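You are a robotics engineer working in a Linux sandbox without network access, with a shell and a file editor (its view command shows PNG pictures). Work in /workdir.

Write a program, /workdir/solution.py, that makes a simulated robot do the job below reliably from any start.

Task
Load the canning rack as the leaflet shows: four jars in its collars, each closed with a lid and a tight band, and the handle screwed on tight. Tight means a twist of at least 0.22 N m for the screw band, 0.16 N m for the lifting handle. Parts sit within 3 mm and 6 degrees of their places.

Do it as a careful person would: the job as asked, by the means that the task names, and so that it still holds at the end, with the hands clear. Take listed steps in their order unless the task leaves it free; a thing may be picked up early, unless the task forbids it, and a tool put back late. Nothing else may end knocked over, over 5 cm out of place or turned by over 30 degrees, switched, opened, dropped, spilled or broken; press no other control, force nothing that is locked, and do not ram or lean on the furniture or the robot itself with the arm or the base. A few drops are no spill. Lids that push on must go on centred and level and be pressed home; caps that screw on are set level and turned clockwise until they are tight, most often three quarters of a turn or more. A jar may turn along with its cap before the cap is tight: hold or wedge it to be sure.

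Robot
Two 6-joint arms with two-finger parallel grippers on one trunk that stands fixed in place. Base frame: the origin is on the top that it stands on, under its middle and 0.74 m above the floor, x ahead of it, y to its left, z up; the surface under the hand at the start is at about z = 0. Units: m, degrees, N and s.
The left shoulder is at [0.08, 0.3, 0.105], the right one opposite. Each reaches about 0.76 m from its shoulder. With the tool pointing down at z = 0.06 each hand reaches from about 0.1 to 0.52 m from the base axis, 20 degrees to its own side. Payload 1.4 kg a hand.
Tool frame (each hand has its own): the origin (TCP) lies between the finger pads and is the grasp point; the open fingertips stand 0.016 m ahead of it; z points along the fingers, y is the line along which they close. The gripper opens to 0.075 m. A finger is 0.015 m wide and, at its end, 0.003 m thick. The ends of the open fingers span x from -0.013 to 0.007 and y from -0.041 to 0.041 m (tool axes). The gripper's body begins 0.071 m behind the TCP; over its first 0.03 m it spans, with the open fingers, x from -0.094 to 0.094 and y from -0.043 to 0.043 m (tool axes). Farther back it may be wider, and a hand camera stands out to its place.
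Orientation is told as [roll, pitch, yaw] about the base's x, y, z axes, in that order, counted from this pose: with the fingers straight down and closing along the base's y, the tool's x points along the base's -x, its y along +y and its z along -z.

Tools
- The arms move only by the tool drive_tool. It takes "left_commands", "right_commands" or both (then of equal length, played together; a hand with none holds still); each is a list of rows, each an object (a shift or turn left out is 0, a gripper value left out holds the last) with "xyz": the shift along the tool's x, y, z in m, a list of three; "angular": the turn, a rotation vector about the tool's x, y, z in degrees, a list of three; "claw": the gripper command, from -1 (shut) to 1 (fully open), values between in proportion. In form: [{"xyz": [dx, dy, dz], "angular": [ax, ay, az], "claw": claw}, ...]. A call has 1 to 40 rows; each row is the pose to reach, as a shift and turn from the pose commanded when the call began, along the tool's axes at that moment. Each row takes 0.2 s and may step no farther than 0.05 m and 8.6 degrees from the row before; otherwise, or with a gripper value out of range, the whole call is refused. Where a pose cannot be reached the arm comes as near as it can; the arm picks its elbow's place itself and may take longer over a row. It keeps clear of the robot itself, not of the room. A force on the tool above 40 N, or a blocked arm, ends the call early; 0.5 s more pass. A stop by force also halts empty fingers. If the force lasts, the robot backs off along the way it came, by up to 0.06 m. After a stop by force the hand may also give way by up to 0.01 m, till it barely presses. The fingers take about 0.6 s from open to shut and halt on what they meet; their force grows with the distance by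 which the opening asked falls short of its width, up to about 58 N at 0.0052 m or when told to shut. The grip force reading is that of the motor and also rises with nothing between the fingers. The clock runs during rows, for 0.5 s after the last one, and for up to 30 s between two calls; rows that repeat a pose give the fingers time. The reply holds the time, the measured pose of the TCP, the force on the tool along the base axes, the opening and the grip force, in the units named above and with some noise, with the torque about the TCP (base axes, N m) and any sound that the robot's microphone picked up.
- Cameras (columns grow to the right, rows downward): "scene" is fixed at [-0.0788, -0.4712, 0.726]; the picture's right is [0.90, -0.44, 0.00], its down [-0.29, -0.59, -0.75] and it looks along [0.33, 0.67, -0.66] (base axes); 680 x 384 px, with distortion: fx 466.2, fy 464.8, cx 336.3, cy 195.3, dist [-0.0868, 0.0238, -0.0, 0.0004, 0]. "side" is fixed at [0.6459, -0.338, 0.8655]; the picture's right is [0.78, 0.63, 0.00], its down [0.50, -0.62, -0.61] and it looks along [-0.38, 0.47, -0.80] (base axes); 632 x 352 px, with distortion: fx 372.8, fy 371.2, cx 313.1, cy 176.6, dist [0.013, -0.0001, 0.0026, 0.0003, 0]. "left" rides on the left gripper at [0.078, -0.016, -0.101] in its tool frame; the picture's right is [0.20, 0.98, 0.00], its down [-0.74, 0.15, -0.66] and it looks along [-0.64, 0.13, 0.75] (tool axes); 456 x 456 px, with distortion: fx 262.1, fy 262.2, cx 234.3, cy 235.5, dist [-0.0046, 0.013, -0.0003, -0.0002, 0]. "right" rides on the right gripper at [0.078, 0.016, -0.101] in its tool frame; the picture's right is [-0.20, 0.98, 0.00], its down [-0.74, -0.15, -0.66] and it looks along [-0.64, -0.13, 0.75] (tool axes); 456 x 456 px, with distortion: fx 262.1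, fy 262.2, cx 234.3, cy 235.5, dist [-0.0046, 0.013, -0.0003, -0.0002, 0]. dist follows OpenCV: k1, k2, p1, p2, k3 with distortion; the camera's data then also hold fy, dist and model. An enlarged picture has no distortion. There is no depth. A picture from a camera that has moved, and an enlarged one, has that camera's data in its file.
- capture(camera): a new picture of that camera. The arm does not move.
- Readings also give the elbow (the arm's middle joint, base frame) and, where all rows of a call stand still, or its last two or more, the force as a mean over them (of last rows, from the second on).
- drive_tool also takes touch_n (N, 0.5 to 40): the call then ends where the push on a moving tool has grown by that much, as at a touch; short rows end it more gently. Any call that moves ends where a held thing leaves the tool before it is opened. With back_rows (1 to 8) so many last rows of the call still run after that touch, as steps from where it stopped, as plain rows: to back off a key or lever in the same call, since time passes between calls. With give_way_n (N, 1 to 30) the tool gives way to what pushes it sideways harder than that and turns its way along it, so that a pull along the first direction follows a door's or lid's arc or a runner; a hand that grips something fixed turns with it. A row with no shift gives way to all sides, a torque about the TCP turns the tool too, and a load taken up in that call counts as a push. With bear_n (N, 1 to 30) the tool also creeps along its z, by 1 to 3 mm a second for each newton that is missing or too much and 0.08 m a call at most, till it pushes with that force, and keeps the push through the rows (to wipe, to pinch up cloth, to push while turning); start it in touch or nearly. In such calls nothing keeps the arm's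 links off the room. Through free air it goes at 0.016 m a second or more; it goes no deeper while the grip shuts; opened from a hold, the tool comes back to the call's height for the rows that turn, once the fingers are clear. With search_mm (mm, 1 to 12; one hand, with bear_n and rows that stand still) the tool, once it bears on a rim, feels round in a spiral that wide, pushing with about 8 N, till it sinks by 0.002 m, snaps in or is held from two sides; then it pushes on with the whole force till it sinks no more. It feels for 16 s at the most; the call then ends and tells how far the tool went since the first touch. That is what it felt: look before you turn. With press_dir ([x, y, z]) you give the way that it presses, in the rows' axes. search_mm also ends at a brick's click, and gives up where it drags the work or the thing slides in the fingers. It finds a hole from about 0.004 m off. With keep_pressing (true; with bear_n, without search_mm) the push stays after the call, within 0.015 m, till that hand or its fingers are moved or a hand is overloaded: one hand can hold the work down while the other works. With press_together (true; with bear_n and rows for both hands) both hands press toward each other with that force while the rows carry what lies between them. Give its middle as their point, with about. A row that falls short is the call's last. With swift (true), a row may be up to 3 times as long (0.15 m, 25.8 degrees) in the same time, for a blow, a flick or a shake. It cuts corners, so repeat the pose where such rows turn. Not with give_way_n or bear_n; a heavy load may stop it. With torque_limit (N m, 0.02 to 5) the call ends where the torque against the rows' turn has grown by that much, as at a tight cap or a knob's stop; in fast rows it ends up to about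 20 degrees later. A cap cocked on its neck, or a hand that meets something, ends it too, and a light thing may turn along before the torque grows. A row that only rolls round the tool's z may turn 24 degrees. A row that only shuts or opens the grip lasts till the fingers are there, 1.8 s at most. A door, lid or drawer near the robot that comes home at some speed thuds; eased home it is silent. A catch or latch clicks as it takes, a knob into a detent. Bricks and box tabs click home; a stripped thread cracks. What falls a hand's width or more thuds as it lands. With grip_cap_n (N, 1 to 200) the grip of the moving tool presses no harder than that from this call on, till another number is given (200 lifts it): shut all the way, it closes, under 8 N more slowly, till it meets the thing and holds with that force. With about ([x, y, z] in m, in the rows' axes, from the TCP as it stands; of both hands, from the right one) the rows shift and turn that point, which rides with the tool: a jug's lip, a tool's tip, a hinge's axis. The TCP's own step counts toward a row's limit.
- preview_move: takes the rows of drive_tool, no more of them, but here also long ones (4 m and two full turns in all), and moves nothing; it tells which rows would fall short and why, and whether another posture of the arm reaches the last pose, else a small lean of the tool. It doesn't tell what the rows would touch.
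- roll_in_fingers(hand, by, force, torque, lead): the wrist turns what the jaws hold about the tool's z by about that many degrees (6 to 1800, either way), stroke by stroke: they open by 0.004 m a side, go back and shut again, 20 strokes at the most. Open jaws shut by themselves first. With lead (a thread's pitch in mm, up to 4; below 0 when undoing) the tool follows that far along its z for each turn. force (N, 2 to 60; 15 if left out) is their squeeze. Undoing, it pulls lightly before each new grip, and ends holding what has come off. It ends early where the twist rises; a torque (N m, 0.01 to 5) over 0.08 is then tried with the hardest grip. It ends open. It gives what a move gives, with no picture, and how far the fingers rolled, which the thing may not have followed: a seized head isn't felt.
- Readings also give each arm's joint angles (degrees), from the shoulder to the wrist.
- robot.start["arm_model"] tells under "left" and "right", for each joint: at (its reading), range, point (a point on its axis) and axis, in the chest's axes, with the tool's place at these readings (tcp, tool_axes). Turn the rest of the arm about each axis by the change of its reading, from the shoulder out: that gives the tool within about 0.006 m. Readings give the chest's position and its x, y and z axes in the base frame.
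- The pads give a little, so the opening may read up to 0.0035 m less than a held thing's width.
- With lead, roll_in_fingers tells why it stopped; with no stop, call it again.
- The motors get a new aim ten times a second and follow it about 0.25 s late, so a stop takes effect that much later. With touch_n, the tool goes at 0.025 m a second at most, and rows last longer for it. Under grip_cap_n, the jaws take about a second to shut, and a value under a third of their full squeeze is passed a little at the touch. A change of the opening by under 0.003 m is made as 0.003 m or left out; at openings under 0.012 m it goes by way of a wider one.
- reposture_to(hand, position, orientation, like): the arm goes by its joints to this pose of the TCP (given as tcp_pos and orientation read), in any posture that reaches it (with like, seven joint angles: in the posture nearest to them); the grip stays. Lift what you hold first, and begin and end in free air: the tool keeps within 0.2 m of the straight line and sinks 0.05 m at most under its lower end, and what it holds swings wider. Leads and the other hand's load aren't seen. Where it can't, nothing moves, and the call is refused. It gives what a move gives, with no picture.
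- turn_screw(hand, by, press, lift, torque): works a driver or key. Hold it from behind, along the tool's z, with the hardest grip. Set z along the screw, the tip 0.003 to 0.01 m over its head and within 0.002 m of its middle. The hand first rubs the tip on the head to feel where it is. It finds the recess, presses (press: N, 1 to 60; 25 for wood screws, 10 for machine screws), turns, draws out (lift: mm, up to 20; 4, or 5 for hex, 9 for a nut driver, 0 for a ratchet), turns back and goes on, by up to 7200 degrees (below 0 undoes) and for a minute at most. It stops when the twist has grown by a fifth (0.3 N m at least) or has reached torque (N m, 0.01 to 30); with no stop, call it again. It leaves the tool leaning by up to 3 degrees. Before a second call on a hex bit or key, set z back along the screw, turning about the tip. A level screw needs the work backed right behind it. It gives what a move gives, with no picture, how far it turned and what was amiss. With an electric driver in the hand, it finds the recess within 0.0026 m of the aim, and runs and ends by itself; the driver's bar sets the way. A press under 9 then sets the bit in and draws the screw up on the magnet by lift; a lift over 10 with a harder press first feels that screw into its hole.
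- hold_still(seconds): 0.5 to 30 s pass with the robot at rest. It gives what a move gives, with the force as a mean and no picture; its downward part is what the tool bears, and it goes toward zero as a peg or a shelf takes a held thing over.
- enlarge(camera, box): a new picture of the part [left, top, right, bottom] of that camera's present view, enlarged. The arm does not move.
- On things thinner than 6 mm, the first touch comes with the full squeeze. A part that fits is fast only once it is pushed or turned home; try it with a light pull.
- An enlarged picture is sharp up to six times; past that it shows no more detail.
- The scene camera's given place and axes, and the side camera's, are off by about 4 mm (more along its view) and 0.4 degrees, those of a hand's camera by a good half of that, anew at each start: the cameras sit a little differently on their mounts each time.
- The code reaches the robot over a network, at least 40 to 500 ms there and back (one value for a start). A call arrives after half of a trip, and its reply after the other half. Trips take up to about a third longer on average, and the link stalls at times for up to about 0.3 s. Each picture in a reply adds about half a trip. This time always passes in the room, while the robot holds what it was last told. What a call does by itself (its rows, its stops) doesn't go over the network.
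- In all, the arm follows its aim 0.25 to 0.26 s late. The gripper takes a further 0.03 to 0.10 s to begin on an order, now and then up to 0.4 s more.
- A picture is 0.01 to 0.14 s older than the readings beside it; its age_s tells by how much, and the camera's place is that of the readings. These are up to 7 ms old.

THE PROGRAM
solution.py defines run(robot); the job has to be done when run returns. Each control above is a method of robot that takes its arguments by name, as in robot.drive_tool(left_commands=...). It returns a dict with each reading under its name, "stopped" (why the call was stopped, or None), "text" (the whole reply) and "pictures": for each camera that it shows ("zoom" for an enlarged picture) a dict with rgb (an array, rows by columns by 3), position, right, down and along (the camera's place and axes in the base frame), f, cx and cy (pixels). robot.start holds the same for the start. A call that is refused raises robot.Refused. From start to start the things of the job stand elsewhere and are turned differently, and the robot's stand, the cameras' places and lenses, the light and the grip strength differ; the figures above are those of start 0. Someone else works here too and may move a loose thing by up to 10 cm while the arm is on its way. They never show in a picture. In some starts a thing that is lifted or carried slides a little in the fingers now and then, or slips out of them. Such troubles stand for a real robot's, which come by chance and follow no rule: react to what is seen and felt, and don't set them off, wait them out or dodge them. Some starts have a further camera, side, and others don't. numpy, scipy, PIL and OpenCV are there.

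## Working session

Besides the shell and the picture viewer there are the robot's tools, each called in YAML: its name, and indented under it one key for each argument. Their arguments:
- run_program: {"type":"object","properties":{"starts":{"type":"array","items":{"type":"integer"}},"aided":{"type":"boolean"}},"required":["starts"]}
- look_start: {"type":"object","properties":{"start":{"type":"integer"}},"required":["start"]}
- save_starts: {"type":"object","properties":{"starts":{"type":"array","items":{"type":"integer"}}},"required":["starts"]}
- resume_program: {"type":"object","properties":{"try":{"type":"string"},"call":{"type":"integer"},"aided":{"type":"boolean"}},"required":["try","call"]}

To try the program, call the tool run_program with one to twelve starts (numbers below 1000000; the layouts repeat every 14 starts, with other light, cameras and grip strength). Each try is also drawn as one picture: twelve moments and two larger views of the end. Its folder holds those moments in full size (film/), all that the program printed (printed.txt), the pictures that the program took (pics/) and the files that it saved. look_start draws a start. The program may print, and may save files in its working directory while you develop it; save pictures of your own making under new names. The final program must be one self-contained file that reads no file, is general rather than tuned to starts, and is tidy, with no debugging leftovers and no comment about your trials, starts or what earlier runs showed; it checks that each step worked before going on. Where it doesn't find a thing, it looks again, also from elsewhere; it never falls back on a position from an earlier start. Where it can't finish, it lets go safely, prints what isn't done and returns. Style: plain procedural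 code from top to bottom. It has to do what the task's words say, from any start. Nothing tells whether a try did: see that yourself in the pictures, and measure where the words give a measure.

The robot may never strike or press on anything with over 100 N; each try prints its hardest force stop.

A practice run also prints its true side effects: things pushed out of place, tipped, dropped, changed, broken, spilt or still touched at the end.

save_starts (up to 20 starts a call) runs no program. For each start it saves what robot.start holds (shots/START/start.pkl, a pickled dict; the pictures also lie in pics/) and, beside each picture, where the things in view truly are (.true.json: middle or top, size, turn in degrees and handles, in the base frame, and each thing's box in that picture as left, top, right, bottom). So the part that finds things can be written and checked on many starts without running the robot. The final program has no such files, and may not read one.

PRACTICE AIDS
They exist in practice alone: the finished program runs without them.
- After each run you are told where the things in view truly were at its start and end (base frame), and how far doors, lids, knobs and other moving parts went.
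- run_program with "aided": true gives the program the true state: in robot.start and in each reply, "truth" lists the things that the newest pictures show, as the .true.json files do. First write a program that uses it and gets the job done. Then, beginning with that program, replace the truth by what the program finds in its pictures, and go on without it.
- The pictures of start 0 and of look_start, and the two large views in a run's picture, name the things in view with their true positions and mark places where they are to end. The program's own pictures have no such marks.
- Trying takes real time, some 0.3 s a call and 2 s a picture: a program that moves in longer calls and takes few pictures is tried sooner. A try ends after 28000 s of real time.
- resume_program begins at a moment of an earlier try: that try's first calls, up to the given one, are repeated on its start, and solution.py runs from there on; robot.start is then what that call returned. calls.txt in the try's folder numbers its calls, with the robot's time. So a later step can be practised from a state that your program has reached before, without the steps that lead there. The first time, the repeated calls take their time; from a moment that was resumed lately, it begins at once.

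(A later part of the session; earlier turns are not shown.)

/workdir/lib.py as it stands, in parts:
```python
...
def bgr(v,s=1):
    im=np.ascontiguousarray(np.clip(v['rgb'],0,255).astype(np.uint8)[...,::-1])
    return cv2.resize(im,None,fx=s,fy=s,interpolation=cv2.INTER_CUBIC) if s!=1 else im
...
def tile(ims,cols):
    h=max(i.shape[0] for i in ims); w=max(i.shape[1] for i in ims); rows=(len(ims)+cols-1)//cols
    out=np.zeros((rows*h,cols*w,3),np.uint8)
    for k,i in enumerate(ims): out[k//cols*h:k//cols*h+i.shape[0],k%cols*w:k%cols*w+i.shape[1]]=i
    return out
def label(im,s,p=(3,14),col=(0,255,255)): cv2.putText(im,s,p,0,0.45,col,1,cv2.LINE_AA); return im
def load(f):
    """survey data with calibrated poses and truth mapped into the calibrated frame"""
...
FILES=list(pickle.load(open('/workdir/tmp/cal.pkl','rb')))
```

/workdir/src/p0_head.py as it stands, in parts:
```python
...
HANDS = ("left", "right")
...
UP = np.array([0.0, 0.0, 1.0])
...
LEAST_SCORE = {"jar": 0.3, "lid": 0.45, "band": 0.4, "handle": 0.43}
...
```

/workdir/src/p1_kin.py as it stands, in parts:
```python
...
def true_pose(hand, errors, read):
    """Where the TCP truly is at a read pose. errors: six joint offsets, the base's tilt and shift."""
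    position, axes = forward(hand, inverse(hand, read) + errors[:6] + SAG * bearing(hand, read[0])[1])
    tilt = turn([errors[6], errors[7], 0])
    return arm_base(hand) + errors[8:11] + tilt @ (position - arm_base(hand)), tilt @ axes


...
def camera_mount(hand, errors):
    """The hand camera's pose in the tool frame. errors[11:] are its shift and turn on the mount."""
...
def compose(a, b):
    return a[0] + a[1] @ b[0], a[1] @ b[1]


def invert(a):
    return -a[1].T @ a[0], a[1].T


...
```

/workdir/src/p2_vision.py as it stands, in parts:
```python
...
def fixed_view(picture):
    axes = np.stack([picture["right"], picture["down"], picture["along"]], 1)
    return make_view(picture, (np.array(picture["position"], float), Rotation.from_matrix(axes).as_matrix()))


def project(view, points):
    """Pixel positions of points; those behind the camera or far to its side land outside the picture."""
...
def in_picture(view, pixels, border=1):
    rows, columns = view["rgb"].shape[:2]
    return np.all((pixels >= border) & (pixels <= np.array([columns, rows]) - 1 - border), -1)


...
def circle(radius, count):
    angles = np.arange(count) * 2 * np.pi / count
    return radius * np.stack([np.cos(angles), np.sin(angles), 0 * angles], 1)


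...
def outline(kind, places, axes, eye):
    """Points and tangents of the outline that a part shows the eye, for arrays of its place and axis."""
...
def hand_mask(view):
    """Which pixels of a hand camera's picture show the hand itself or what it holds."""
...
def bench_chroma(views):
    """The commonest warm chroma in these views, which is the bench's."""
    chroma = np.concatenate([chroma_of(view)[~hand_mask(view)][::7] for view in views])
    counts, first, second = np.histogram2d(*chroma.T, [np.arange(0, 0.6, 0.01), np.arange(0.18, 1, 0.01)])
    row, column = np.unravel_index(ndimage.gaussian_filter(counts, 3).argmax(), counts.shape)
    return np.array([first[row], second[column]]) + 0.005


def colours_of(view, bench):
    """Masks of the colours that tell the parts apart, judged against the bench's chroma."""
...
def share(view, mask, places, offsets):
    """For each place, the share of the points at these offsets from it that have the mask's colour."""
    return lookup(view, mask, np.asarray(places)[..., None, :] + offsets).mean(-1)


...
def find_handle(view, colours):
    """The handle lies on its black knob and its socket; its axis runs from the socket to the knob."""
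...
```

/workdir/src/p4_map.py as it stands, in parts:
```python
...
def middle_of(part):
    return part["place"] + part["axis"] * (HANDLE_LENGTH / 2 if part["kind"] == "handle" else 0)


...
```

```bash
cd /workdir; for k in 8 2 10; do echo == $k; grep -v '  part \|fit \[\|File\|\^\^\|~~\|^    ' runs/035_start$k/log.txt | cut -c1-190 | head -24; done; echo; grep -v '  part \|fit \[' runs/035_start4/log.txt | cut -c1-200 | head -80
```

```text
== 8
[  74  113.9]   calibrated True [242.2  79.5   0. ] -20.864163928091166
[  74  113.9]   frame [8.2 1.5 0. ] 0.0
[  86  156.2] CKPT 86 ['collar', 'collar', 'collar', 'collar']
[  86  156.2]   shaft_grip 1.09 l [ 355.3 -150.2   17.5] q [-57.  54.  49.  56.  -7. -16.] lean 24
[  86  156.2]   shaft_grip 0.1 r [ 357.5 -152.1   16.9] q [ 20.  21. 104.  56.  -0.  55.] lean 0
[  88  161.5]   pick_up False r [ 357.2 -152.4  117.4] q [20. 17. 87. 77. -0. 54.] lean 0 F [-3.8, -2.1, -1.7] M [0.03, 0.02, 0.06] w 0.0306 g 0.0
[  88  161.5] CKPT 88 ['collar', 'collar', 'collar', 'collar']
[  88  161.5]   shaft_grip inf None
[  88  161.5]   shaft_grip inf None
[  88  161.5] Traceback (most recent call last):
RuntimeError: the handle or the stud is out of reach

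[  89  168.2] CKPT 89 ['collar', 'collar', 'collar', 'collar']
[  89  168.2]   shaft_grip inf None
[  89  168.2]   shaft_grip inf None
[  89  168.2] Traceback (most recent call last):
RuntimeError: the handle or the stud is out of reach

[  89  168.2] CKPT 89 ['collar', 'collar', 'collar', 'collar']
[  89  168.2]   shaft_grip inf None
[  89  168.2]   shaft_grip inf None
[  89  168.2] Traceback (most recent call last):
RuntimeError: the handle or the stud is out of reach

== 2
[  69   98.8]   calibrated True [ 195.8 -148.1    0. ] 11.944910436164914
[  69   98.8]   frame [7.5 0.4 0. ] -1.0550299339320506
[  76  129.8] CKPT 76 ['collar', 'collar', 'collar', 'collar']
[  76  129.8]   shaft_grip inf None
[  76  129.8]   shaft_grip 3.59 r [ 349.6 -160.5   22.2] q [28. 31. 90. 73. 16. 57.] lean 23
[  78  134.8]   pick_up False r [ 338.2 -293.2  130.2] q [ 3. 16. 86. 87. 11. 46.] lean 16 F [-1.0, 0.0, 0.5] M [0.02, -0.02, 0.04] w 0.0303 g 0.1
[  78  134.8] CKPT 78 ['collar', 'collar', 'collar', 'collar']
[  78  134.8]   shaft_grip 18.7 l [234.4  82.5  20.3] q [-52. -10. 139.  27.  11.  45.] lean 26
[  78  134.8]   shaft_grip 7.4 r [228.7  58.6  22.2] q [ 72.  26.  98.  44.  13. -15.] lean 23
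[  80  142.1]   pick_up False r [209.   49.3 116.8] q [ 74.  19.  85.  64.  13. -13.] lean 23 F [-0.6, -0.2, 1.4] M [-0.04, -0.02, -0.06] w 0.0303 g 0.0
[  80  142.1] CKPT 80 ['collar', 'collar', 'collar', 'collar']
[  80  142.1]   SEARCH handle
[ 118  205.8]   shaft_grip 5.69 l [ 347.7 -160.9   22.2] q [-52.  58.  44.  59.  14. -27.] lean 23
[ 118  205.8]   shaft_grip 5.32 r [ 347.7 -160.9   22.2] q [28. 31. 90. 73. 16. 58.] lean 23
[ 124  217.5]     fit handle@[ 388.6 -190.3    9.2] sc 0.40 ax [-0.856, 0.513, 0.06] err [-0.   0.7  0.5] tilt 86 yaw -110.0 moved [0.5 0.9 0. ]
[ 130  223.9]   pick_up False l [ 335.9 -129.1  116.3] q [-51.  50.  36.  74.  14. -26.] lean 23 F [3.3, -3.4, 1.2] M [0.01, 0.0, -0.03] w 0.0295 g 0.0
[ 130  223.9] CKPT 130 ['collar', 'collar', 'collar', 'collar']
[ 130  223.9]   shaft_grip inf None
[ 130  223.9]   shaft_grip 6.85 r [ 350.3 -161.8   22.2] q [28. 31. 90. 73. 16. 57.] lean 23
[ 133  232.3]   pick_up False r [ 291.5 -327.8  146.7] q [-5.  5. 95. 88. 10. 41.] lean 14 F [-1.5, -0.7, -1.0] M [0.03, 0.02, 0.0] w 0.0301 g 0.0
[ 133  232.3] CKPT 133 ['collar', 'collar', 'collar', 'collar']
[ 133  232.3]   shaft_grip 20.32 l [233.2  82.8  20.3] q [-52. -10. 140.  26.  10.  43.] lean 26
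[ 133  232.3]   shaft_grip 8.9 r [228.4  58.6  22.2] q [ 72.  25.  99.  42.  12. -18.] lean 23
[ 135  238.8]   pick_up False r [209.6  47.5 118.4] q [ 74.  18.  87.  63.  13. -15.] lean 23 F [-0.8, -1.6, 0.2] M [-0.01, 0.01, -0.03] w 0.0301 g 0.1
== 10
[  67   95.8]   calibrated True [ 251.8 -207.6    0. ] 25.196561719199888
[  67   95.8]   frame [8.8 5.9 0. ] -0.8034119504413557
[  74  127.5] CKPT 74 ['collar', 'collar', 'collar', 'collar']
[  74  127.5]   shaft_grip inf None
[  74  127.5]   shaft_grip 1.27 r [ 263.2 -742.2   18.9] q [-58.  55.  48.  73.  10. -42.] lean 10
[  76  132.2]   pick_up False r [ 246.3 -693.   116.8] q [-57.  41.  51.  85.  10. -41.] lean 10 F [2.9, -3.7, 1.2] M [0.03, 0.07, -0.03] w 0.0304 g 0.1
[  76  132.2] CKPT 76 ['collar', 'collar', 'collar', 'collar']
[  76  132.2]   SEARCH handle
[ 150  255.8]   shaft_grip inf None
[ 150  255.8]   shaft_grip 2.99 r [ 264.3 -744.7   18.9] q [-58.  56.  46.  74.  10. -43.] lean 10
[ 152  260.8]   pick_up False r [ 246.7 -694.   116.9] q [-57.  41.  50.  85.  10. -41.] lean 10 F [1.1, -1.2, 0.2] M [0.05, -0.02, -0.04] w 0.0299 g 0.1
[ 152  260.8] CKPT 152 ['collar', 'collar', 'collar', 'collar']
[ 152  260.8]   SEARCH handle
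[ 226  378.8]   shaft_grip inf None
[ 226  378.8]   shaft_grip 5.07 r [ 262.5 -744.4   18.9] q [-58.  55.  47.  73.  10. -44.] lean 10
[ 228  383.1]   pick_up False r [ 246.3 -693.9  117.4] q [-57.  40.  52.  84.  10. -42.] lean 10 F [1.2, -2.4, 1.5] M [0.03, 0.0, -0.08] w 0.0299 g 0.1
[ 228  383.1] CKPT 228 ['collar', 'collar', 'collar', 'collar']
[ 228  383.1]   shaft_grip inf None
[ 228  383.1]   shaft_grip inf None
[ 228  383.1] Traceback (most recent call last):
RuntimeError: the handle or the stud is out of reach

[ 229  387.9] CKPT 229 ['collar', 'collar', 'collar', 'collar']
[ 229  387.9]   shaft_grip inf None

[  70  103.7]   calibrated True [316.7 232.1   0. ] -3.9287184741114585
[  70  103.7]   frame [-11.3   1.1   0. ] 0.0
[  77  136.6] CKPT 77 ['collar', 'collar', 'collar', 'collar']
[  77  136.6]   shaft_grip 0.82 l [ 135.9 -154.    20. ] q [-78.  45.  63.  57.  12.   6.] lean 16
[  77  136.6]   shaft_grip 0.62 r [ 136.4 -173.9   18.9] q [ 57.  -7. 137.  55.  -8. -38.] lean 10
[  83  148.8]     fit handle@[ 130.9 -127.9    9.2] sc 0.54 ax [0.053, -0.997, 0.06] err [-0.8 -1.8  0.5] tilt 86 yaw 178.0 moved [0.7 1.3 0. ]
[  91  161.1]   pick_up True r [ 142.6 -171.3  117.7] q [ 56. -11. 117.  79.  -8. -39.] lean 10 F [-1.1, -1.4, -2.3] M [0.01, -0.01, -0.03] w 0.009 g 37.8
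[  91  161.1]     meeting ('r [406.5 -44.  266.5] q [ 31.  -9. 107.  21.   3.  82.] lean 61', 'l [379.8  -0.3 258.2] q [-29.  -4. 137. -53.  26. -89.] lean 95') cpu 1.2
[  95  174.3]     fit handle@[437.3 -80.3 263.9] sc 0.42 ax [-0.576, 0.812, -0.092] err [ 1.9 -0.7  0.8] tilt 96 yaw -163.0 moved [-0.1 -0.2 -1. ]
[ 102  183.6]     settle left 1.6
[ 105  188.8]   hand_over True l [379.9  -2.7 254.4] q [-30.  -4. 138. -54.  24. -89.] lean 95 F [0.0, -0.2, -0.5] M [-0.02, -0.02, 0.04] w 0.0287 g 26.6
[ 105  188.8]   CKPT 105 ['collar', 'collar', 'collar', 'collar']
[ 107  197.5]     held [-3. -0. 98.]
[ 108  197.5]       fit handle@[316.5 232.5  89.2] sc 0.19 ax [-0.036, 0.007, 0.999] err [ 0.8  1.7 -2.9] tilt 3 yaw 5.0 moved [ 0.  -0.3  0. ]
[ 108  197.5]       fit handle@[317.7 233.8  89.2] sc 0.63 ax [-0.048, -0.007, 0.999] err [ 1.4  2.3 -2.8] tilt 3 yaw 5.0 moved [0.1 0.  0. ]
[ 108  197.5]     held [-3.7 -1.5 98. ]
[ 109  197.5]     track_rack [318.4 231.9   0. ] [ 1.7 -0.2]
[ 110  200.7]     held [-3.7 -1.5 98. ]
[ 111  200.7]       fit handle@[317.4 230.4  44.4] sc 0.20 err [ 1.1  1.1 -2.6] tilt 1 yaw 5.0 moved [ 0.1 -0.1 -0. ]
[ 111  200.7]       fit handle@[317.3 230.5  44.4] sc 0.63 err [ 1.   1.2 -2.6] tilt 1 yaw 5.0 moved [-0.1  0.1  0. ]
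[ 111  200.7]     held [-3.7 -1.5 98. ]
[ 112  200.7]     track_stud True [317.6 231.2   0. ] [ 0.9 -0.9]
[ 112  200.7]     lower to l [318.3 228.7 115. ] q [  -7.   -5.  111.   71.    1. -113.] lean 1
[ 118  208.6]     left -2.9 l [317.6 229.8 112.1] q [  -6.   -5.  112.   71.    0. -113.] lean 1 F [1.6, 0.2, 3.3] M [0.01, 0.01, -0.01] w 0.0287 g 26.3
[ 119  208.6]       track_stud True [317.5 230.5   0. ] [ 0.8 -0.6]
[ 119  208.6]     sits_on_stud True [([0.328, 0.23, 0.012], 0), ([0.328, 0.23, 0.072], 0)]
[ 119  208.6]   put_on_stud True l [317.6 229.8 112.1] q [  -6.   -5.  112.   71.    0. -113.] lean 1 F [1.6, 0.2, 3.3] M [0.01, 0.01, -0.01] w 0.0287 g 26.3
[ 121  218.9]   turned l [318.9 233.3 110.4] q [-24.  -7. 114.  68.   0. 110.] lean 2 F [0.5, -4.5, 8.6] M [0.22, 0.33, 0.05] w 0.0287 g 26.3
[ 123  227.1]   turned l [317.9 230.2 108.1] q [  -7.   -5.  113.   70.   -0. -113.] lean 0 F [4.1, -0.4, 1.4] M [-0.01, 0.09, -0.07] w 0.0455 g 0.1
[ 124  227.1]     fit handle@[316.7 231.9  14. ] sc 0.35 err [ 0.   0.7 -2. ] tilt 0 yaw 125.0 moved [ 0.  -0.7 -0.1]
[ 130  243.4]     turned l [317.6 232.1 110. ] q [-25.  -6. 113.  70.  -1. 109.] lean 1 F [-2.8, -4.4, 14.1] M [0.03, 0.13, 0.06] w 0.0287 g 27.4
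[ 132  251.7]     turned l [319.  231.8 106.7] q [  -6.   -6.  114.   68.   -0. -112.] lean 1 F [1.2, -0.2, -1.0] M [0.06, 0.0, -0.02] w 0.0458 g 0.0
[ 133  251.7]     fit handle@[316.4 231.7  13.1] sc 0.34 err [-0.2  0.5 -1.9] tilt 0 yaw -116.0 moved [-0.3 -0.2 -0.1]
[ 139  267.7]     turned l [317.4 231.9 110.5] q [-25.  -6. 113.  70.  -1. 109.] lean 1 F [-2.4, -2.6, 12.2] M [-0.25, -0.2, 0.07] w 0.0287 g 26.2
[ 141  276.0]     turned l [318.5 230.9 106.2] q [  -7.   -7.  115.   67.   -0. -112.] lean 1 F [1.9, 0.3, 1.5] M [-0.05, -0.06, -0.01] w 0.0458 g 0.1
[ 142  276.0]     fit handle@[316.5 231.9  12.2] sc 0.34 err [-0.2  0.8 -2.8] tilt 0 yaw 6.0 moved [ 0.1  0.2 -0.1]
[ 146  288.9]     turned l [317.2 231.3 108.8] q [-25.  -6. 113.  69.  -1. 109.] lean 1 F [-1.4, -2.7, 13.9] M [0.07, 0.21, 0.04] w 0.0287 g 21.1
[ 148  297.1]     turned l [318.2 231.7 105.2] q [  -6.   -7.  115.   67.    0. -112.] lean 1 F [3.8, 0.9, 1.4] M [0.01, -0.03, -0.03] w 0.0458 g 0.1
[ 149  297.1]     fit handle@[316.3 231.7  11.8] sc 0.32 err [-0.4  0.6 -2.2] tilt 0 yaw 125.0 moved [-0.2 -0.2 -0.2]
[ 154  311.1]     turned l [317.1 231.7 109.2] q [-25.  -6. 113.  69.  -1. 109.] lean 1 F [-2.0, -2.4, 13.9] M [-0.12, 0.02, 0.06] w 0.029 g 20.7
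[ 156  319.3]     turned l [316.4 231.6 104.8] q [  -6.   -7.  115.   67.   -0. -112.] lean 1 F [2.6, 1.4, 0.8] M [0.04, 0.03, -0.04] w 0.0458 g 0.1
[ 157  319.3]     fit handle@[316.2 231.5  11.1] sc 0.37 err [-0.5  0.4 -1.9] tilt 0 yaw -115.0 moved [-0.  -0.2 -0.9]
[ 162  334.3]          STOP {'bear_n': 12, 'torque_limit': 0.16} stopped in row 34 (left hand): the torque grew by the amount asked; the commanded pose is now the measured one
[ 162  334.3]     turned l [317.5 232.1 109.6] q [-25.  -4. 111.  69.  -1.  95.] lean 1 F [-2.8, -0.3, 0.9] M [0.11, 0.03, -0.17] w 0.0287 g 27.7
[ 164  342.4]     turned l [316.  229.6 109.3] q [  -7.   -6.  113.   69.    0. -113.] lean 1 F [2.1, -0.5, -0.2] M [0.01, -0.05, 0.0] w 0.0458 g 0.1
[ 165  342.4]     fit handle@[316.3 230.8  11. ] sc 0.44 err [ 0.7 -0.3 -1. ] tilt 0 yaw 20.0 moved [ 0.1 -0.7 -1. ]
[ 171  352.9]          STOP {'bear_n': 12, 'torque_limit': 0.28} stopped in row 9 (left hand): the torque grew by the amount asked; the commanded pose is now the measured one
[ 171  352.9]     turned l [317.6 229.7 110.8] q [ -6.  -3. 110.  70.   0. -96.] lean 1 F [2.2, 0.6, 4.3] M [0.01, -0.03, -0.04] w 0.0284 g 54.8
[ 174  357.0]   screwed down
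[ 175  360.2] END
```

```bash
cd /workdir && cat >> lib.py <<'E'
def run_views(d,ck=None):
    """calibrated whole-picture hand views of a run"""
    from PIL import Image
    f=sorted(glob.glob(f'/workdir/runs/{d}/ckpt/*.pkl'),key=lambda f:int(f.split('/')[-1][:-4]))[0]
    w,D=pickle.load(open(f,'rb')); out=[]
    for f in sorted(glob.glob(f'/workdir/runs/{d}/pics/*_left.png')+glob.glob(f'/workdir/runs/{d}/pics/*_right.png'),key=lambda f:int(f.split('/')[-1].split('_')[0])):
        h=f.split('_')[-1][:-4]; j=json.load(open(f[:-3]+'json')); j['rgb']=np.array(Image.open(f).convert('RGB'))
        v=fixed_view(j); read=compose(v['pose'],invert(camera_mount(h,np.zeros(17)))); e=w['arms'][h]['errors']
        v.update(pose=compose(true_pose(h,e,read),camera_mount(h,e)),hand=h,read=read,opening=0.075,held=None,name=d+':'+f.split('/')[-1][:-4]); out.append(v)
    return w,D,out
E
cat > t44.py <<'E'
from lib import *
LAY=pickle.load(open('layouts.pkl','rb'))
import multiprocessing as mp
LEAST_SCORE['handle']=0.25
def job(a):
    d,n=a; w,D,V=run_views(d); t=[t for t in LAY[n] if 'lifting' in t['name']][0]; c=D['T'][0]+D['T'][1]@np.array(t['centre']); out=[]
    for v in V[2:]:
        u=project(v,c); vis=in_picture(v,u,20) and not hand_mask(v)[int(u[1]),int(u[0])] and np.linalg.norm(c-v['pose'][0])<0.35
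        f=find_handle(v,colours_of(v,w['chroma'][v['hand']]))
        if vis or f: out.append(f"{v['name']} {'VIS %.2f'%np.linalg.norm(c-v['pose'][0]) if vis else '        '} "+' '.join(f"[{p['score']:.2f} d{np.linalg.norm(middle_of(p)-c)*1000:.0f} a{np.degrees(np.arctan2(p['axis'][1],p['axis'][0])):.0f}]" for p in f))
    return '\n'.join(out)
with mp.Pool(2) as P: print('\n'.join(P.map(job,[('035_start8',8),('035_start2',2),('035_start10',10)])))
E
python3 t44.py | cut -c5-120 | awk '{printf "%s%s",$0,(NR%2?"   |   ":"\n")}'
```

```text
start8:003_left          [0.35 d616 a-105]   |   start8:006_left          [0.37 d1 a-41] [0.30 d244 a89]
start8:008_left          [0.36 d5 a-41] [0.32 d233 a117] [0.33 d313 a85]   |   start8:010_left          [0.44 d158 a91] [0.27 d439 a88]
start8:013_left          [0.33 d157 a-82]   |   start8:015_left          [0.32 d642 a75]
start8:020_left          [0.31 d650 a-110] [0.27 d625 a71]   |   start8:022_left          [0.29 d651 a-112]
start8:028_right          [0.50 d360 a179]   |   start8:030_right VIS 0.28 [0.69 d1 a-40]
start8:035_right          [0.25 d142 a-81]   |   start8:037_right          [0.32 d138 a-86]
start8:042_right          [0.36 d360 a153]   |   start8:056_left          [0.38 d5 a-40]
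start8:060_left          [0.31 d11 a-42]   |   start8:081_right          [0.38 d151 a95]
start8:088_right          [0.26 d512 a86]   |   start8:108_right VIS 0.23 [0.53 d1 a-40] [0.28 d172 a-41] [0.31 d184 a138]
start2:006_left          [0.48 d3 a149] [0.32 d86 a-52]   |   start2:008_left          [0.33 d13 a153] [0.35 d292 a84]
start2:010_left          [0.32 d200 a172]   |   start2:022_right VIS 0.26 [0.44 d3 a149]
start2:027_right          [0.40 d1 a149] [0.45 d241 a-99] [0.35 d225 a81] [0.33 d55 a65]   |   start2:029_right VIS 0.35 [0.43 d3 a149] [0.42 d243 a-97] [0.34 d54 a67] [0.33 d217 a83]
start2:031_right VIS 0.34 [0.42 d4 a149] [0.37 d338 a103] [0.30 d53 a65]   |   start2:038_right          [0.34 d371 a-83]
start2:045_right VIS 0.31 [0.27 d53 a-54]   |   start2:052_right VIS 0.33 [0.40 d2 a149] [0.31 d56 a66] [0.35 d82 a-55]
start2:066_left VIS 0.32 [0.33 d341 a75] [0.37 d1 a150] [0.26 d54 a64]   |   start2:069_left          [0.27 d331 a53]
start2:073_left          [0.32 d3 a150] [0.26 d328 a89]   |   start2:077_left VIS 0.32 [0.37 d1 a149]
start2:080_left VIS 0.29 [0.36 d10 a148]   |   start2:084_left VIS 0.31 [0.34 d12 a150] [0.33 d345 a76]
start2:095_right          [0.35 d390 a137] [0.30 d313 a-47]   |   start2:098_right          [0.32 d313 a-93] [0.31 d342 a-125] [0.28 d241 a93]
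start2:106_left          [0.26 d199 a171] [0.26 d244 a-76]   |   start2:121_right          [0.28 d336 a101]
start2:124_right VIS 0.35 [0.33 d50 a69] [0.31 d334 a102]   |   start2:126_right VIS 0.35 [0.50 d2 a149] [0.34 d54 a68] [0.31 d233 a94]
start2:128_right          [0.45 d1 a149] [0.49 d240 a-96] [0.33 d54 a66] [0.26 d221 a89]   |   start2:131_right VIS 0.29 [0.53 d2 a149]
start2:133_right VIS 0.25    |   start2:135_right          [0.39 d633 a115]
start2:137_right          [0.39 d626 a126]   |   start2:145_left VIS 0.23 [0.54 d1 a149] [0.32 d162 a135]
start2:155_left VIS 0.23 [0.52 d2 a149] [0.33 d161 a134] [0.27 d160 a165]   |   start2:159_right          [0.39 d426 a132] [0.33 d316 a-48]
start2:161_right          [0.37 d345 a-123] [0.28 d305 a-91]   |   start10:003_left          [0.33 d1184 a-170] [0.27 d1172 a1]
start10:008_left          [0.27 d833 a74]   |   start10:013_left          [0.40 d1163 a-174] [0.33 d1157 a2]
start10:015_left          [0.34 d1162 a-180] [0.32 d1153 a-6] [0.25 d1147 a-178]   |   start10:022_right          [0.35 d816 a68] [0.35 d1087 a-86]
start10:034_right          [0.30 d170 a81]   |   start10:043_right          [0.33 d803 a-113]
start10:050_right          [0.38 d823 a-110]   |   start10:063_left          [0.31 d392 a81]
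start10:067_left          [0.36 d446 a60]   |   start10:074_left          [0.27 d657 a83]
start10:081_left          [0.30 d391 a79] [0.26 d497 a89]   |   start10:085_right          [0.37 d7 a-13]
start10:088_right          [0.60 d8 a-15] [0.27 d166 a-98]   |   start10:093_right VIS 0.25 [0.56 d8 a-16] [0.25 d150 a164] [0.30 d129 a-102] [0.25 d208 a-23]
start10:096_left          [0.38 d1160 a-175] [0.30 d1155 a-6]   |   start10:099_left          [0.35 d1158 a2] [0.38 d1160 a-175]
start10:103_left          [0.26 d833 a68] [0.34 d603 a102] [0.27 d683 a-101]   |   start10:106_left          [0.29 d1181 a-173] [0.27 d1167 a1]
start10:121_right          [0.35 d822 a-110]   |   start10:123_right          [0.31 d664 a106]
start10:130_right          [0.28 d174 a84]   |   start10:133_right          [0.28 d161 a81] [0.26 d220 a6]
start10:138_left          [0.26 d818 a-94]   |   start10:143_left          [0.27 d837 a81]
start10:145_left          [0.26 d827 a74]   |   start10:147_left          [0.31 d837 a68]
start10:153_right          [0.28 d157 a-86]   |   start10:155_right          [0.31 d146 a97] [0.26 d169 a-81]
start10:157_right          [0.38 d156 a-94]   |   start10:164_right          [0.31 d805 a92] [0.28 d845 a-89]
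start10:166_right          [0.35 d814 a68]   |   start10:175_right          [0.45 d7 a-14] [0.35 d288 a127] [0.26 d166 a-102]
start10:178_right          [0.49 d9 a-14]   |   start10:180_right VIS 0.25 [0.61 d9 a-15] [0.32 d129 a-101] [0.25 d209 a-20] [0.29 d138 a173]
start10:183_left          [0.37 d1157 a-175] [0.29 d1153 a-7]   |   start10:186_left          [0.32 d1172 a8] [0.29 d1143 a3]
start10:190_left          [0.36 d603 a102] [0.26 d834 a73] [0.25 d683 a-106]   |   start10:192_left          [0.37 d1180 a-173] [0.25 d1169 a2]
start10:207_right          [0.34 d821 a77] [0.25 d851 a-106]   |   start10:218_right          [0.28 d161 a90]
start10:225_left          [0.27 d838 a56]   |   start10:227_left          [0.25 d835 a81]
start10:229_left          [0.29 d827 a71]   |   start10:237_right          [0.33 d161 a-87] [0.29 d141 a83]
start10:239_right          [0.30 d160 a-84]   |   start10:250_right          [0.29 d815 a68] [0.31 d832 a-117]
start10:259_right          [0.50 d8 a-14] [0.46 d258 a131] [0.25 d166 a-100]   |   start10:261_right          [0.44 d9 a-15] [0.25 d138 a-99]
start10:263_right VIS 0.25 [0.58 d8 a-15] [0.25 d158 a-14] [0.31 d133 a-101] [0.26 d209 a-22]   |   
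```

```bash
cd /workdir && cat > t45.py <<'E'
from lib import *
LEAST_SCORE['handle']=0.3; ims=[]
for d,names in (('035_start8',['010_left','028_right','030_right']),('035_start2',['027_right','022_right','095_right','133_right','128_right']),('035_start10',['013_left','259_right','085_right','157_right'])):
    w,D,V=run_views(d)
    for v in V:
        if v['name'].split(':')[1] in names:
            f=find_handle(v,colours_of(v,w['chroma'][v['hand']])); im=bgr(v)
            for p in f:
                for u in project(v,outline('handle',p['place'],p['axis'],v['pose'][0])[0]): cv2.circle(im,tuple(int(x*16) for x in u),10,(0,255,0),-1,cv2.LINE_AA,4)
                u=project(v,p['place']); label(im,'%.2f'%p['score'],(int(u[0]),int(u[1])-8),(255,0,255))
            ims.append(label(im,v['name'])[:370,30:430])
cv2.imwrite('/tmp/a.png',tile(ims,4))
E
python3 t45.py
```

```text
(no output)
```

View /tmp/a.png

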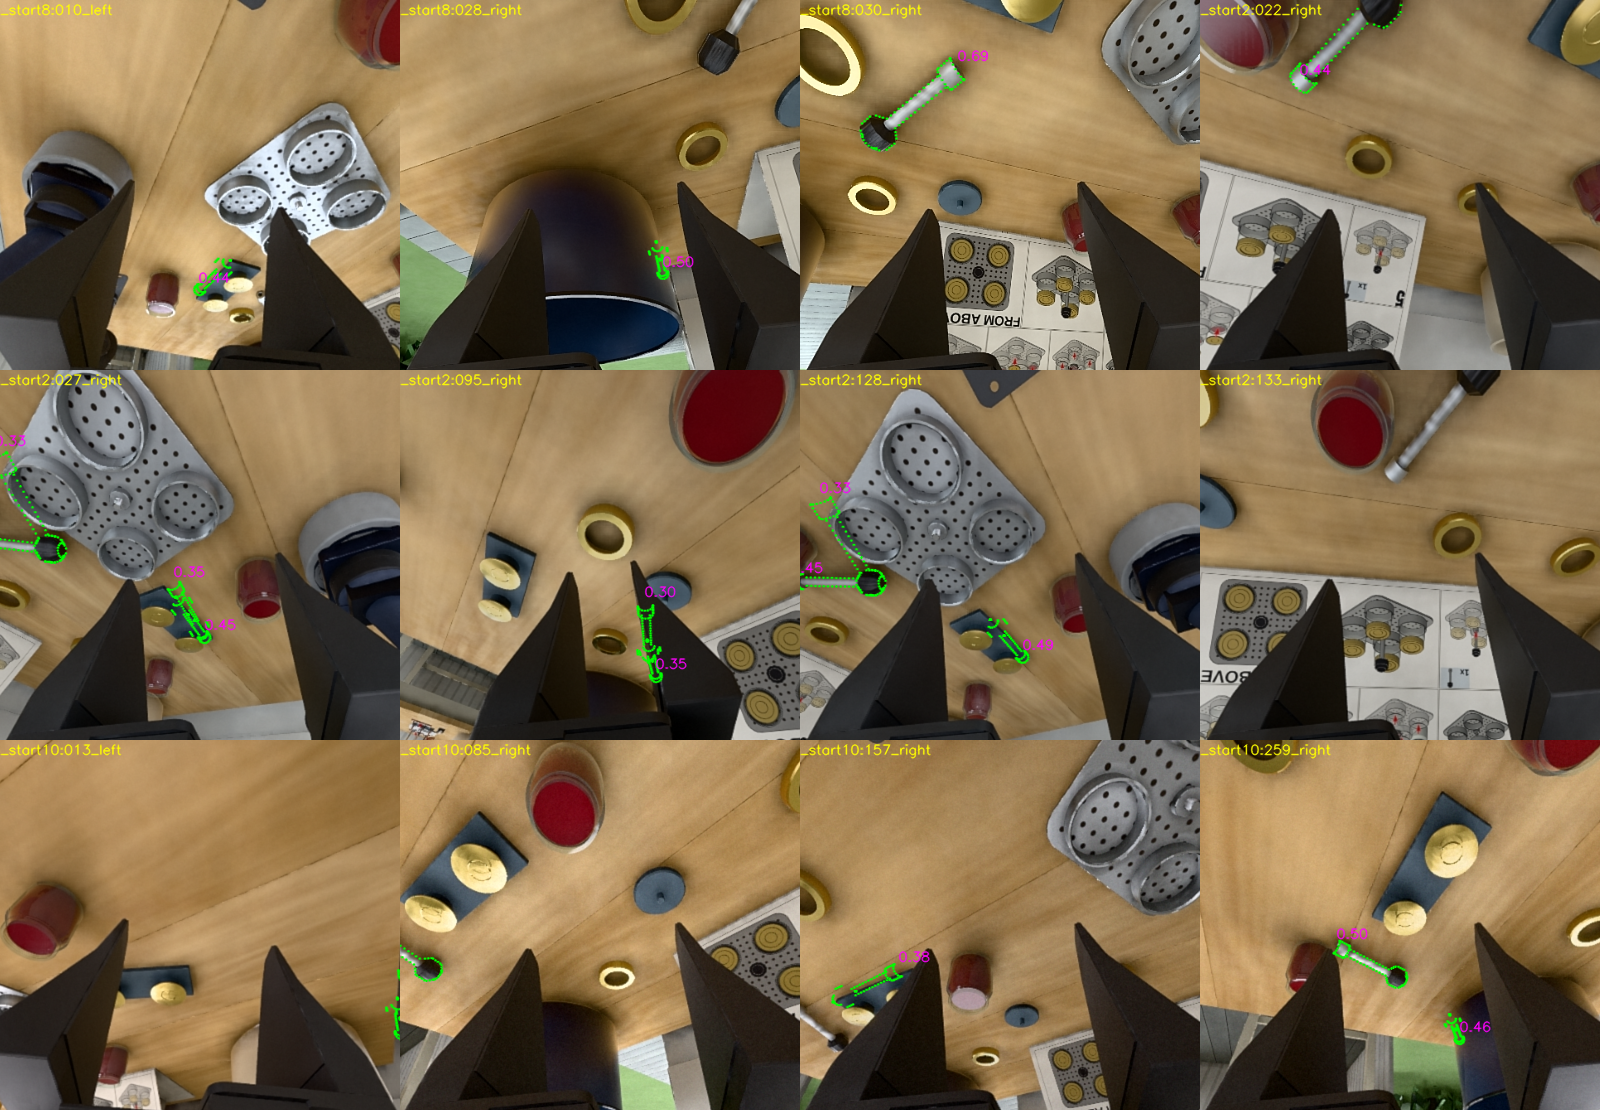

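```bash
cd /workdir && cat > t46.py <<'E'
from lib import *
LAY=pickle.load(open('layouts.pkl','rb'))
import multiprocessing as mp
LEAST_SCORE['handle']=0.25
def feats(v,col,p):
    a=p['axis']; shaft=np.linspace(0.005,0.075,8)[:,None]*a; side=np.cross(UP,a)
    knob=p['place']+a*0.097
    return [p['score'],min(share(v,col['wood'],p['place'],shaft+s*side*0.015) for s in(-1,1)),share(v,col['wood'],knob,circle(0.026,12)),share(v,col['dark'],p['place'],shaft),share(v,col['grey'],p['place'],shaft),np.linalg.norm(knob-v['pose'][0])]
def job(a):
    out=[]
    if isinstance(a,str):
        D=load(a); V=D['views']+D['close']; ch={h:bench_chroma([v for v in D['views'] if v['hand']==h]) for h in HANDS}
        cs=[x['c'] for v in V for x in v['truth'] if 'lifting' in x['name']]
        if not cs: return []
    else:
        d,n=a; w,D,V=run_views(d); t=[t for t in LAY[n] if 'lifting' in t['name']][0]; cs=[D['T'][0]+D['T'][1]@np.array(t['centre'])]; ch=w['chroma']; V=V[2:]
    for v in V:
        col=colours_of(v,ch[v['hand']])
        for p in find_handle(v,col):
            e=min(np.linalg.norm(middle_of(p)-c) for c in cs); out.append([e<0.014]+feats(v,col,p))
    return out
with mp.Pool(2) as P: R=P.map(job,[('035_start8',8),('035_start2',2),('035_start10',10),('035_start0',0),('035_start1',1),('035_start4',4)]+FILES)
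pickle.dump(R,open('tmp/hf.pkl','wb'))
E
time python3 t46.py; python3 - <<'E'
from lib import *
R=pickle.load(open('tmp/hf.pkl','rb')); A=np.array([x for r in R for x in r],float)
T,G=A[A[:,0]>0],A[A[:,0]==0]; print(len(T),len(G))
for X in (T,G): print(np.percentile(X[:,1:],[2,10,25,50,75,90,98],axis=0).round(2))
for s,f1,f2,f3 in product((0.3,0.35),(0.2,0.45),(0.2,0.4),(0.3,0.55)):
    ok=lambda X:(X[:,1]>s)&(X[:,2]>f1)&(X[:,3]>f2)&(X[:,4]<f3)
    print(s,f1,f2,f3,ok(T).sum(),ok(G).sum(),min((ok(np.array(r,float))&(np.array(r,float)[:,0]>0)).sum() for r in R if r))
E
```

```text
120 352
[[0.31 0.   0.   0.   0.5  0.19]
 [0.36 0.38 0.41 0.   0.75 0.21]
 [0.4  0.62 0.58 0.   1.   0.24]
 [0.48 0.75 0.75 0.   1.   0.28]
 [0.56 1.   0.92 0.   1.   0.35]
 [0.63 1.   0.92 0.   1.   0.42]
 [0.7  1.   1.   0.25 1.   0.47]]
[[0.25 0.   0.   0.   0.   0.21]
 [0.26 0.   0.08 0.   0.38 0.27]
 [0.27 0.   0.33 0.12 0.62 0.29]
 [0.3  0.   0.42 0.5  0.88 0.36]
 [0.34 0.   0.58 0.88 1.   0.43]
 [0.38 0.12 0.67 1.   1.   0.49]
 [0.45 0.25 0.83 1.   1.   0.54]]
0.3 0.2 0.2 0.3 106 5 0
0.3 0.2 0.2 0.55 106 6 0
0.3 0.2 0.4 0.3 103 5 0
0.3 0.2 0.4 0.55 103 6 0
0.3 0.45 0.2 0.3 101 2 0
0.3 0.45 0.2 0.55 101 2 0
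0.3 0.45 0.4 0.3 98 2 0
0.3 0.45 0.4 0.55 98 2 0
0.35 0.2 0.2 0.3 100 2 0
0.35 0.2 0.2 0.55 100 3 0
0.35 0.2 0.4 0.3 97 2 0
0.35 0.2 0.4 0.55 97 3 0
0.35 0.45 0.2 0.3 96 2 0
0.35 0.45 0.2 0.55 96 2 0
0.35 0.45 0.4 0.3 93 2 0
0.35 0.45 0.4 0.55 93 2 0
real	2m9.820s
user	3m34.347s
sys	0m28.238s
```

```bash
cd /workdir && python3 - <<'E'
from lib import *
R=pickle.load(open('tmp/hf.pkl','rb'))
for name,r in zip([8,2,10,0,1,4]+FILES,R):
    X=np.array(r,float).reshape(-1,7); ok=(X[:,1]>.3)&(X[:,2]>.2)&(X[:,4]<.3)
    print(str(name)[-30:],'true',X[ok&(X[:,0]>0),1].round(2),'rej',X[~ok&(X[:,0]>0),1:].round(2).tolist(),'ghost',X[ok&(X[:,0]==0),1:].round(2).tolist())
E
```

```text
8 true [0.37 0.36 0.69 0.38 0.31 0.53] rej [] ghost []
2 true [0.48 0.33 0.44 0.4  0.43 0.42 0.4  0.37 0.32 0.37 0.36 0.34 0.5  0.45 0.53 0.54 0.52] rej [] ghost [[0.35, 0.38, 0.83, 0.0, 0.5, 0.31]]
10 true [0.37 0.6  0.56 0.45 0.49 0.61 0.5  0.44 0.58] rej [] ghost []
0 true [0.51 0.39 0.42 0.56 0.36 0.42 0.48 0.35 0.52 0.38 0.33 0.37 0.4  0.47 0.56] rej [] ghost [[0.47, 1.0, 0.92, 0.0, 1.0, 0.22], [0.57, 1.0, 0.92, 0.0, 1.0, 0.2]]
1 true [0.71 0.36 0.62 0.49] rej [[0.28, 0.0, 0.25, 0.0, 0.62, 0.52], [0.5, 0.25, 0.0, 0.38, 1.0, 0.41], [0.67, 0.12, 0.0, 0.0, 1.0, 0.3]] ghost [[0.34, 0.25, 0.58, 0.0, 0.88, 0.46]]
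4 true [0.36 0.63 0.59] rej [[0.71, 0.0, 0.75, 0.0, 1.0, 0.26]] ghost []
r/runs/028_start107/survey.pkl true [0.63 0.52 0.62 0.47 0.49] rej [] ghost []
r/runs/028_start110/survey.pkl true [0.59 0.62 0.53 0.42 0.46] rej [[0.3, 0.0, 0.67, 0.0, 0.5, 0.26]] ghost []
r/runs/029_start112/survey.pkl true [0.33 0.45 0.42 0.43 0.45 0.53 0.48] rej [[0.3, 0.75, 0.17, 0.0, 1.0, 0.47]] ghost []
r/runs/029_start113/survey.pkl true [0.47 0.45 0.4  0.6 ] rej [] ghost []
r/runs/029_start115/survey.pkl true [0.55 0.6  0.36 0.54] rej [] ghost []
r/runs/029_start116/survey.pkl true [0.56 0.56 0.68 0.61] rej [] ghost []
r/runs/029_start118/survey.pkl true [0.45 0.56 0.55] rej [[0.58, 0.0, 0.67, 0.0, 1.0, 0.22], [0.53, 0.12, 0.5, 0.0, 1.0, 0.25], [0.41, 0.0, 0.67, 0.0, 0.5, 0.3]] ghost []
r/runs/029_start119/survey.pkl true [0.62 0.55 0.72 0.48] rej [] ghost []
r/runs/029_start120/survey.pkl true [0.36 0.41 0.52 0.48 0.48 0.55 0.44 0.4 ] rej [] ghost []
r/runs/029_start123/survey.pkl true [0.66 0.63 0.36 0.35 0.48 0.48 0.43] rej [] ghost [[0.32, 0.25, 0.58, 0.0, 1.0, 0.32]]
r/runs/029_start125/survey.pkl true [0.65 0.56 0.38 0.64 0.55 0.67] rej [] ghost []
```

```bash
cd /workdir && wc -l src/*.py && cat mk.sh exp.py
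```

```text
   69 src/p0_head.py
  108 src/p1_kin.py
  405 src/p2_vision.py
  148 src/p3_motion.py
  272 src/p4_map.py
   77 src/p5_calib.py
  138 src/p6_survey.py
  334 src/p7_carry.py
  334 src/p8_screw.py
   70 src/p9_run.py
 1955 total
#!/bin/sh
# usage: mk.sh exp.py  -> dev build ; mk.sh -> final build
cd /workdir
if [ -n "$1" ]; then cat src/p*.py dev.py "$@" > solution.py; else cat src/p*.py > solution.py; fi
python3 -m py_compile solution.py
def main(robot):
    world=make_world(robot); get_bearings(world)
    for _ in range(5):
        if 'handle' in world['tight']: break
        try: mount_handle(world)
        except RuntimeError: log(traceback.format_exc()[-600:]); free_hands(world)
    free_hands(world)
```

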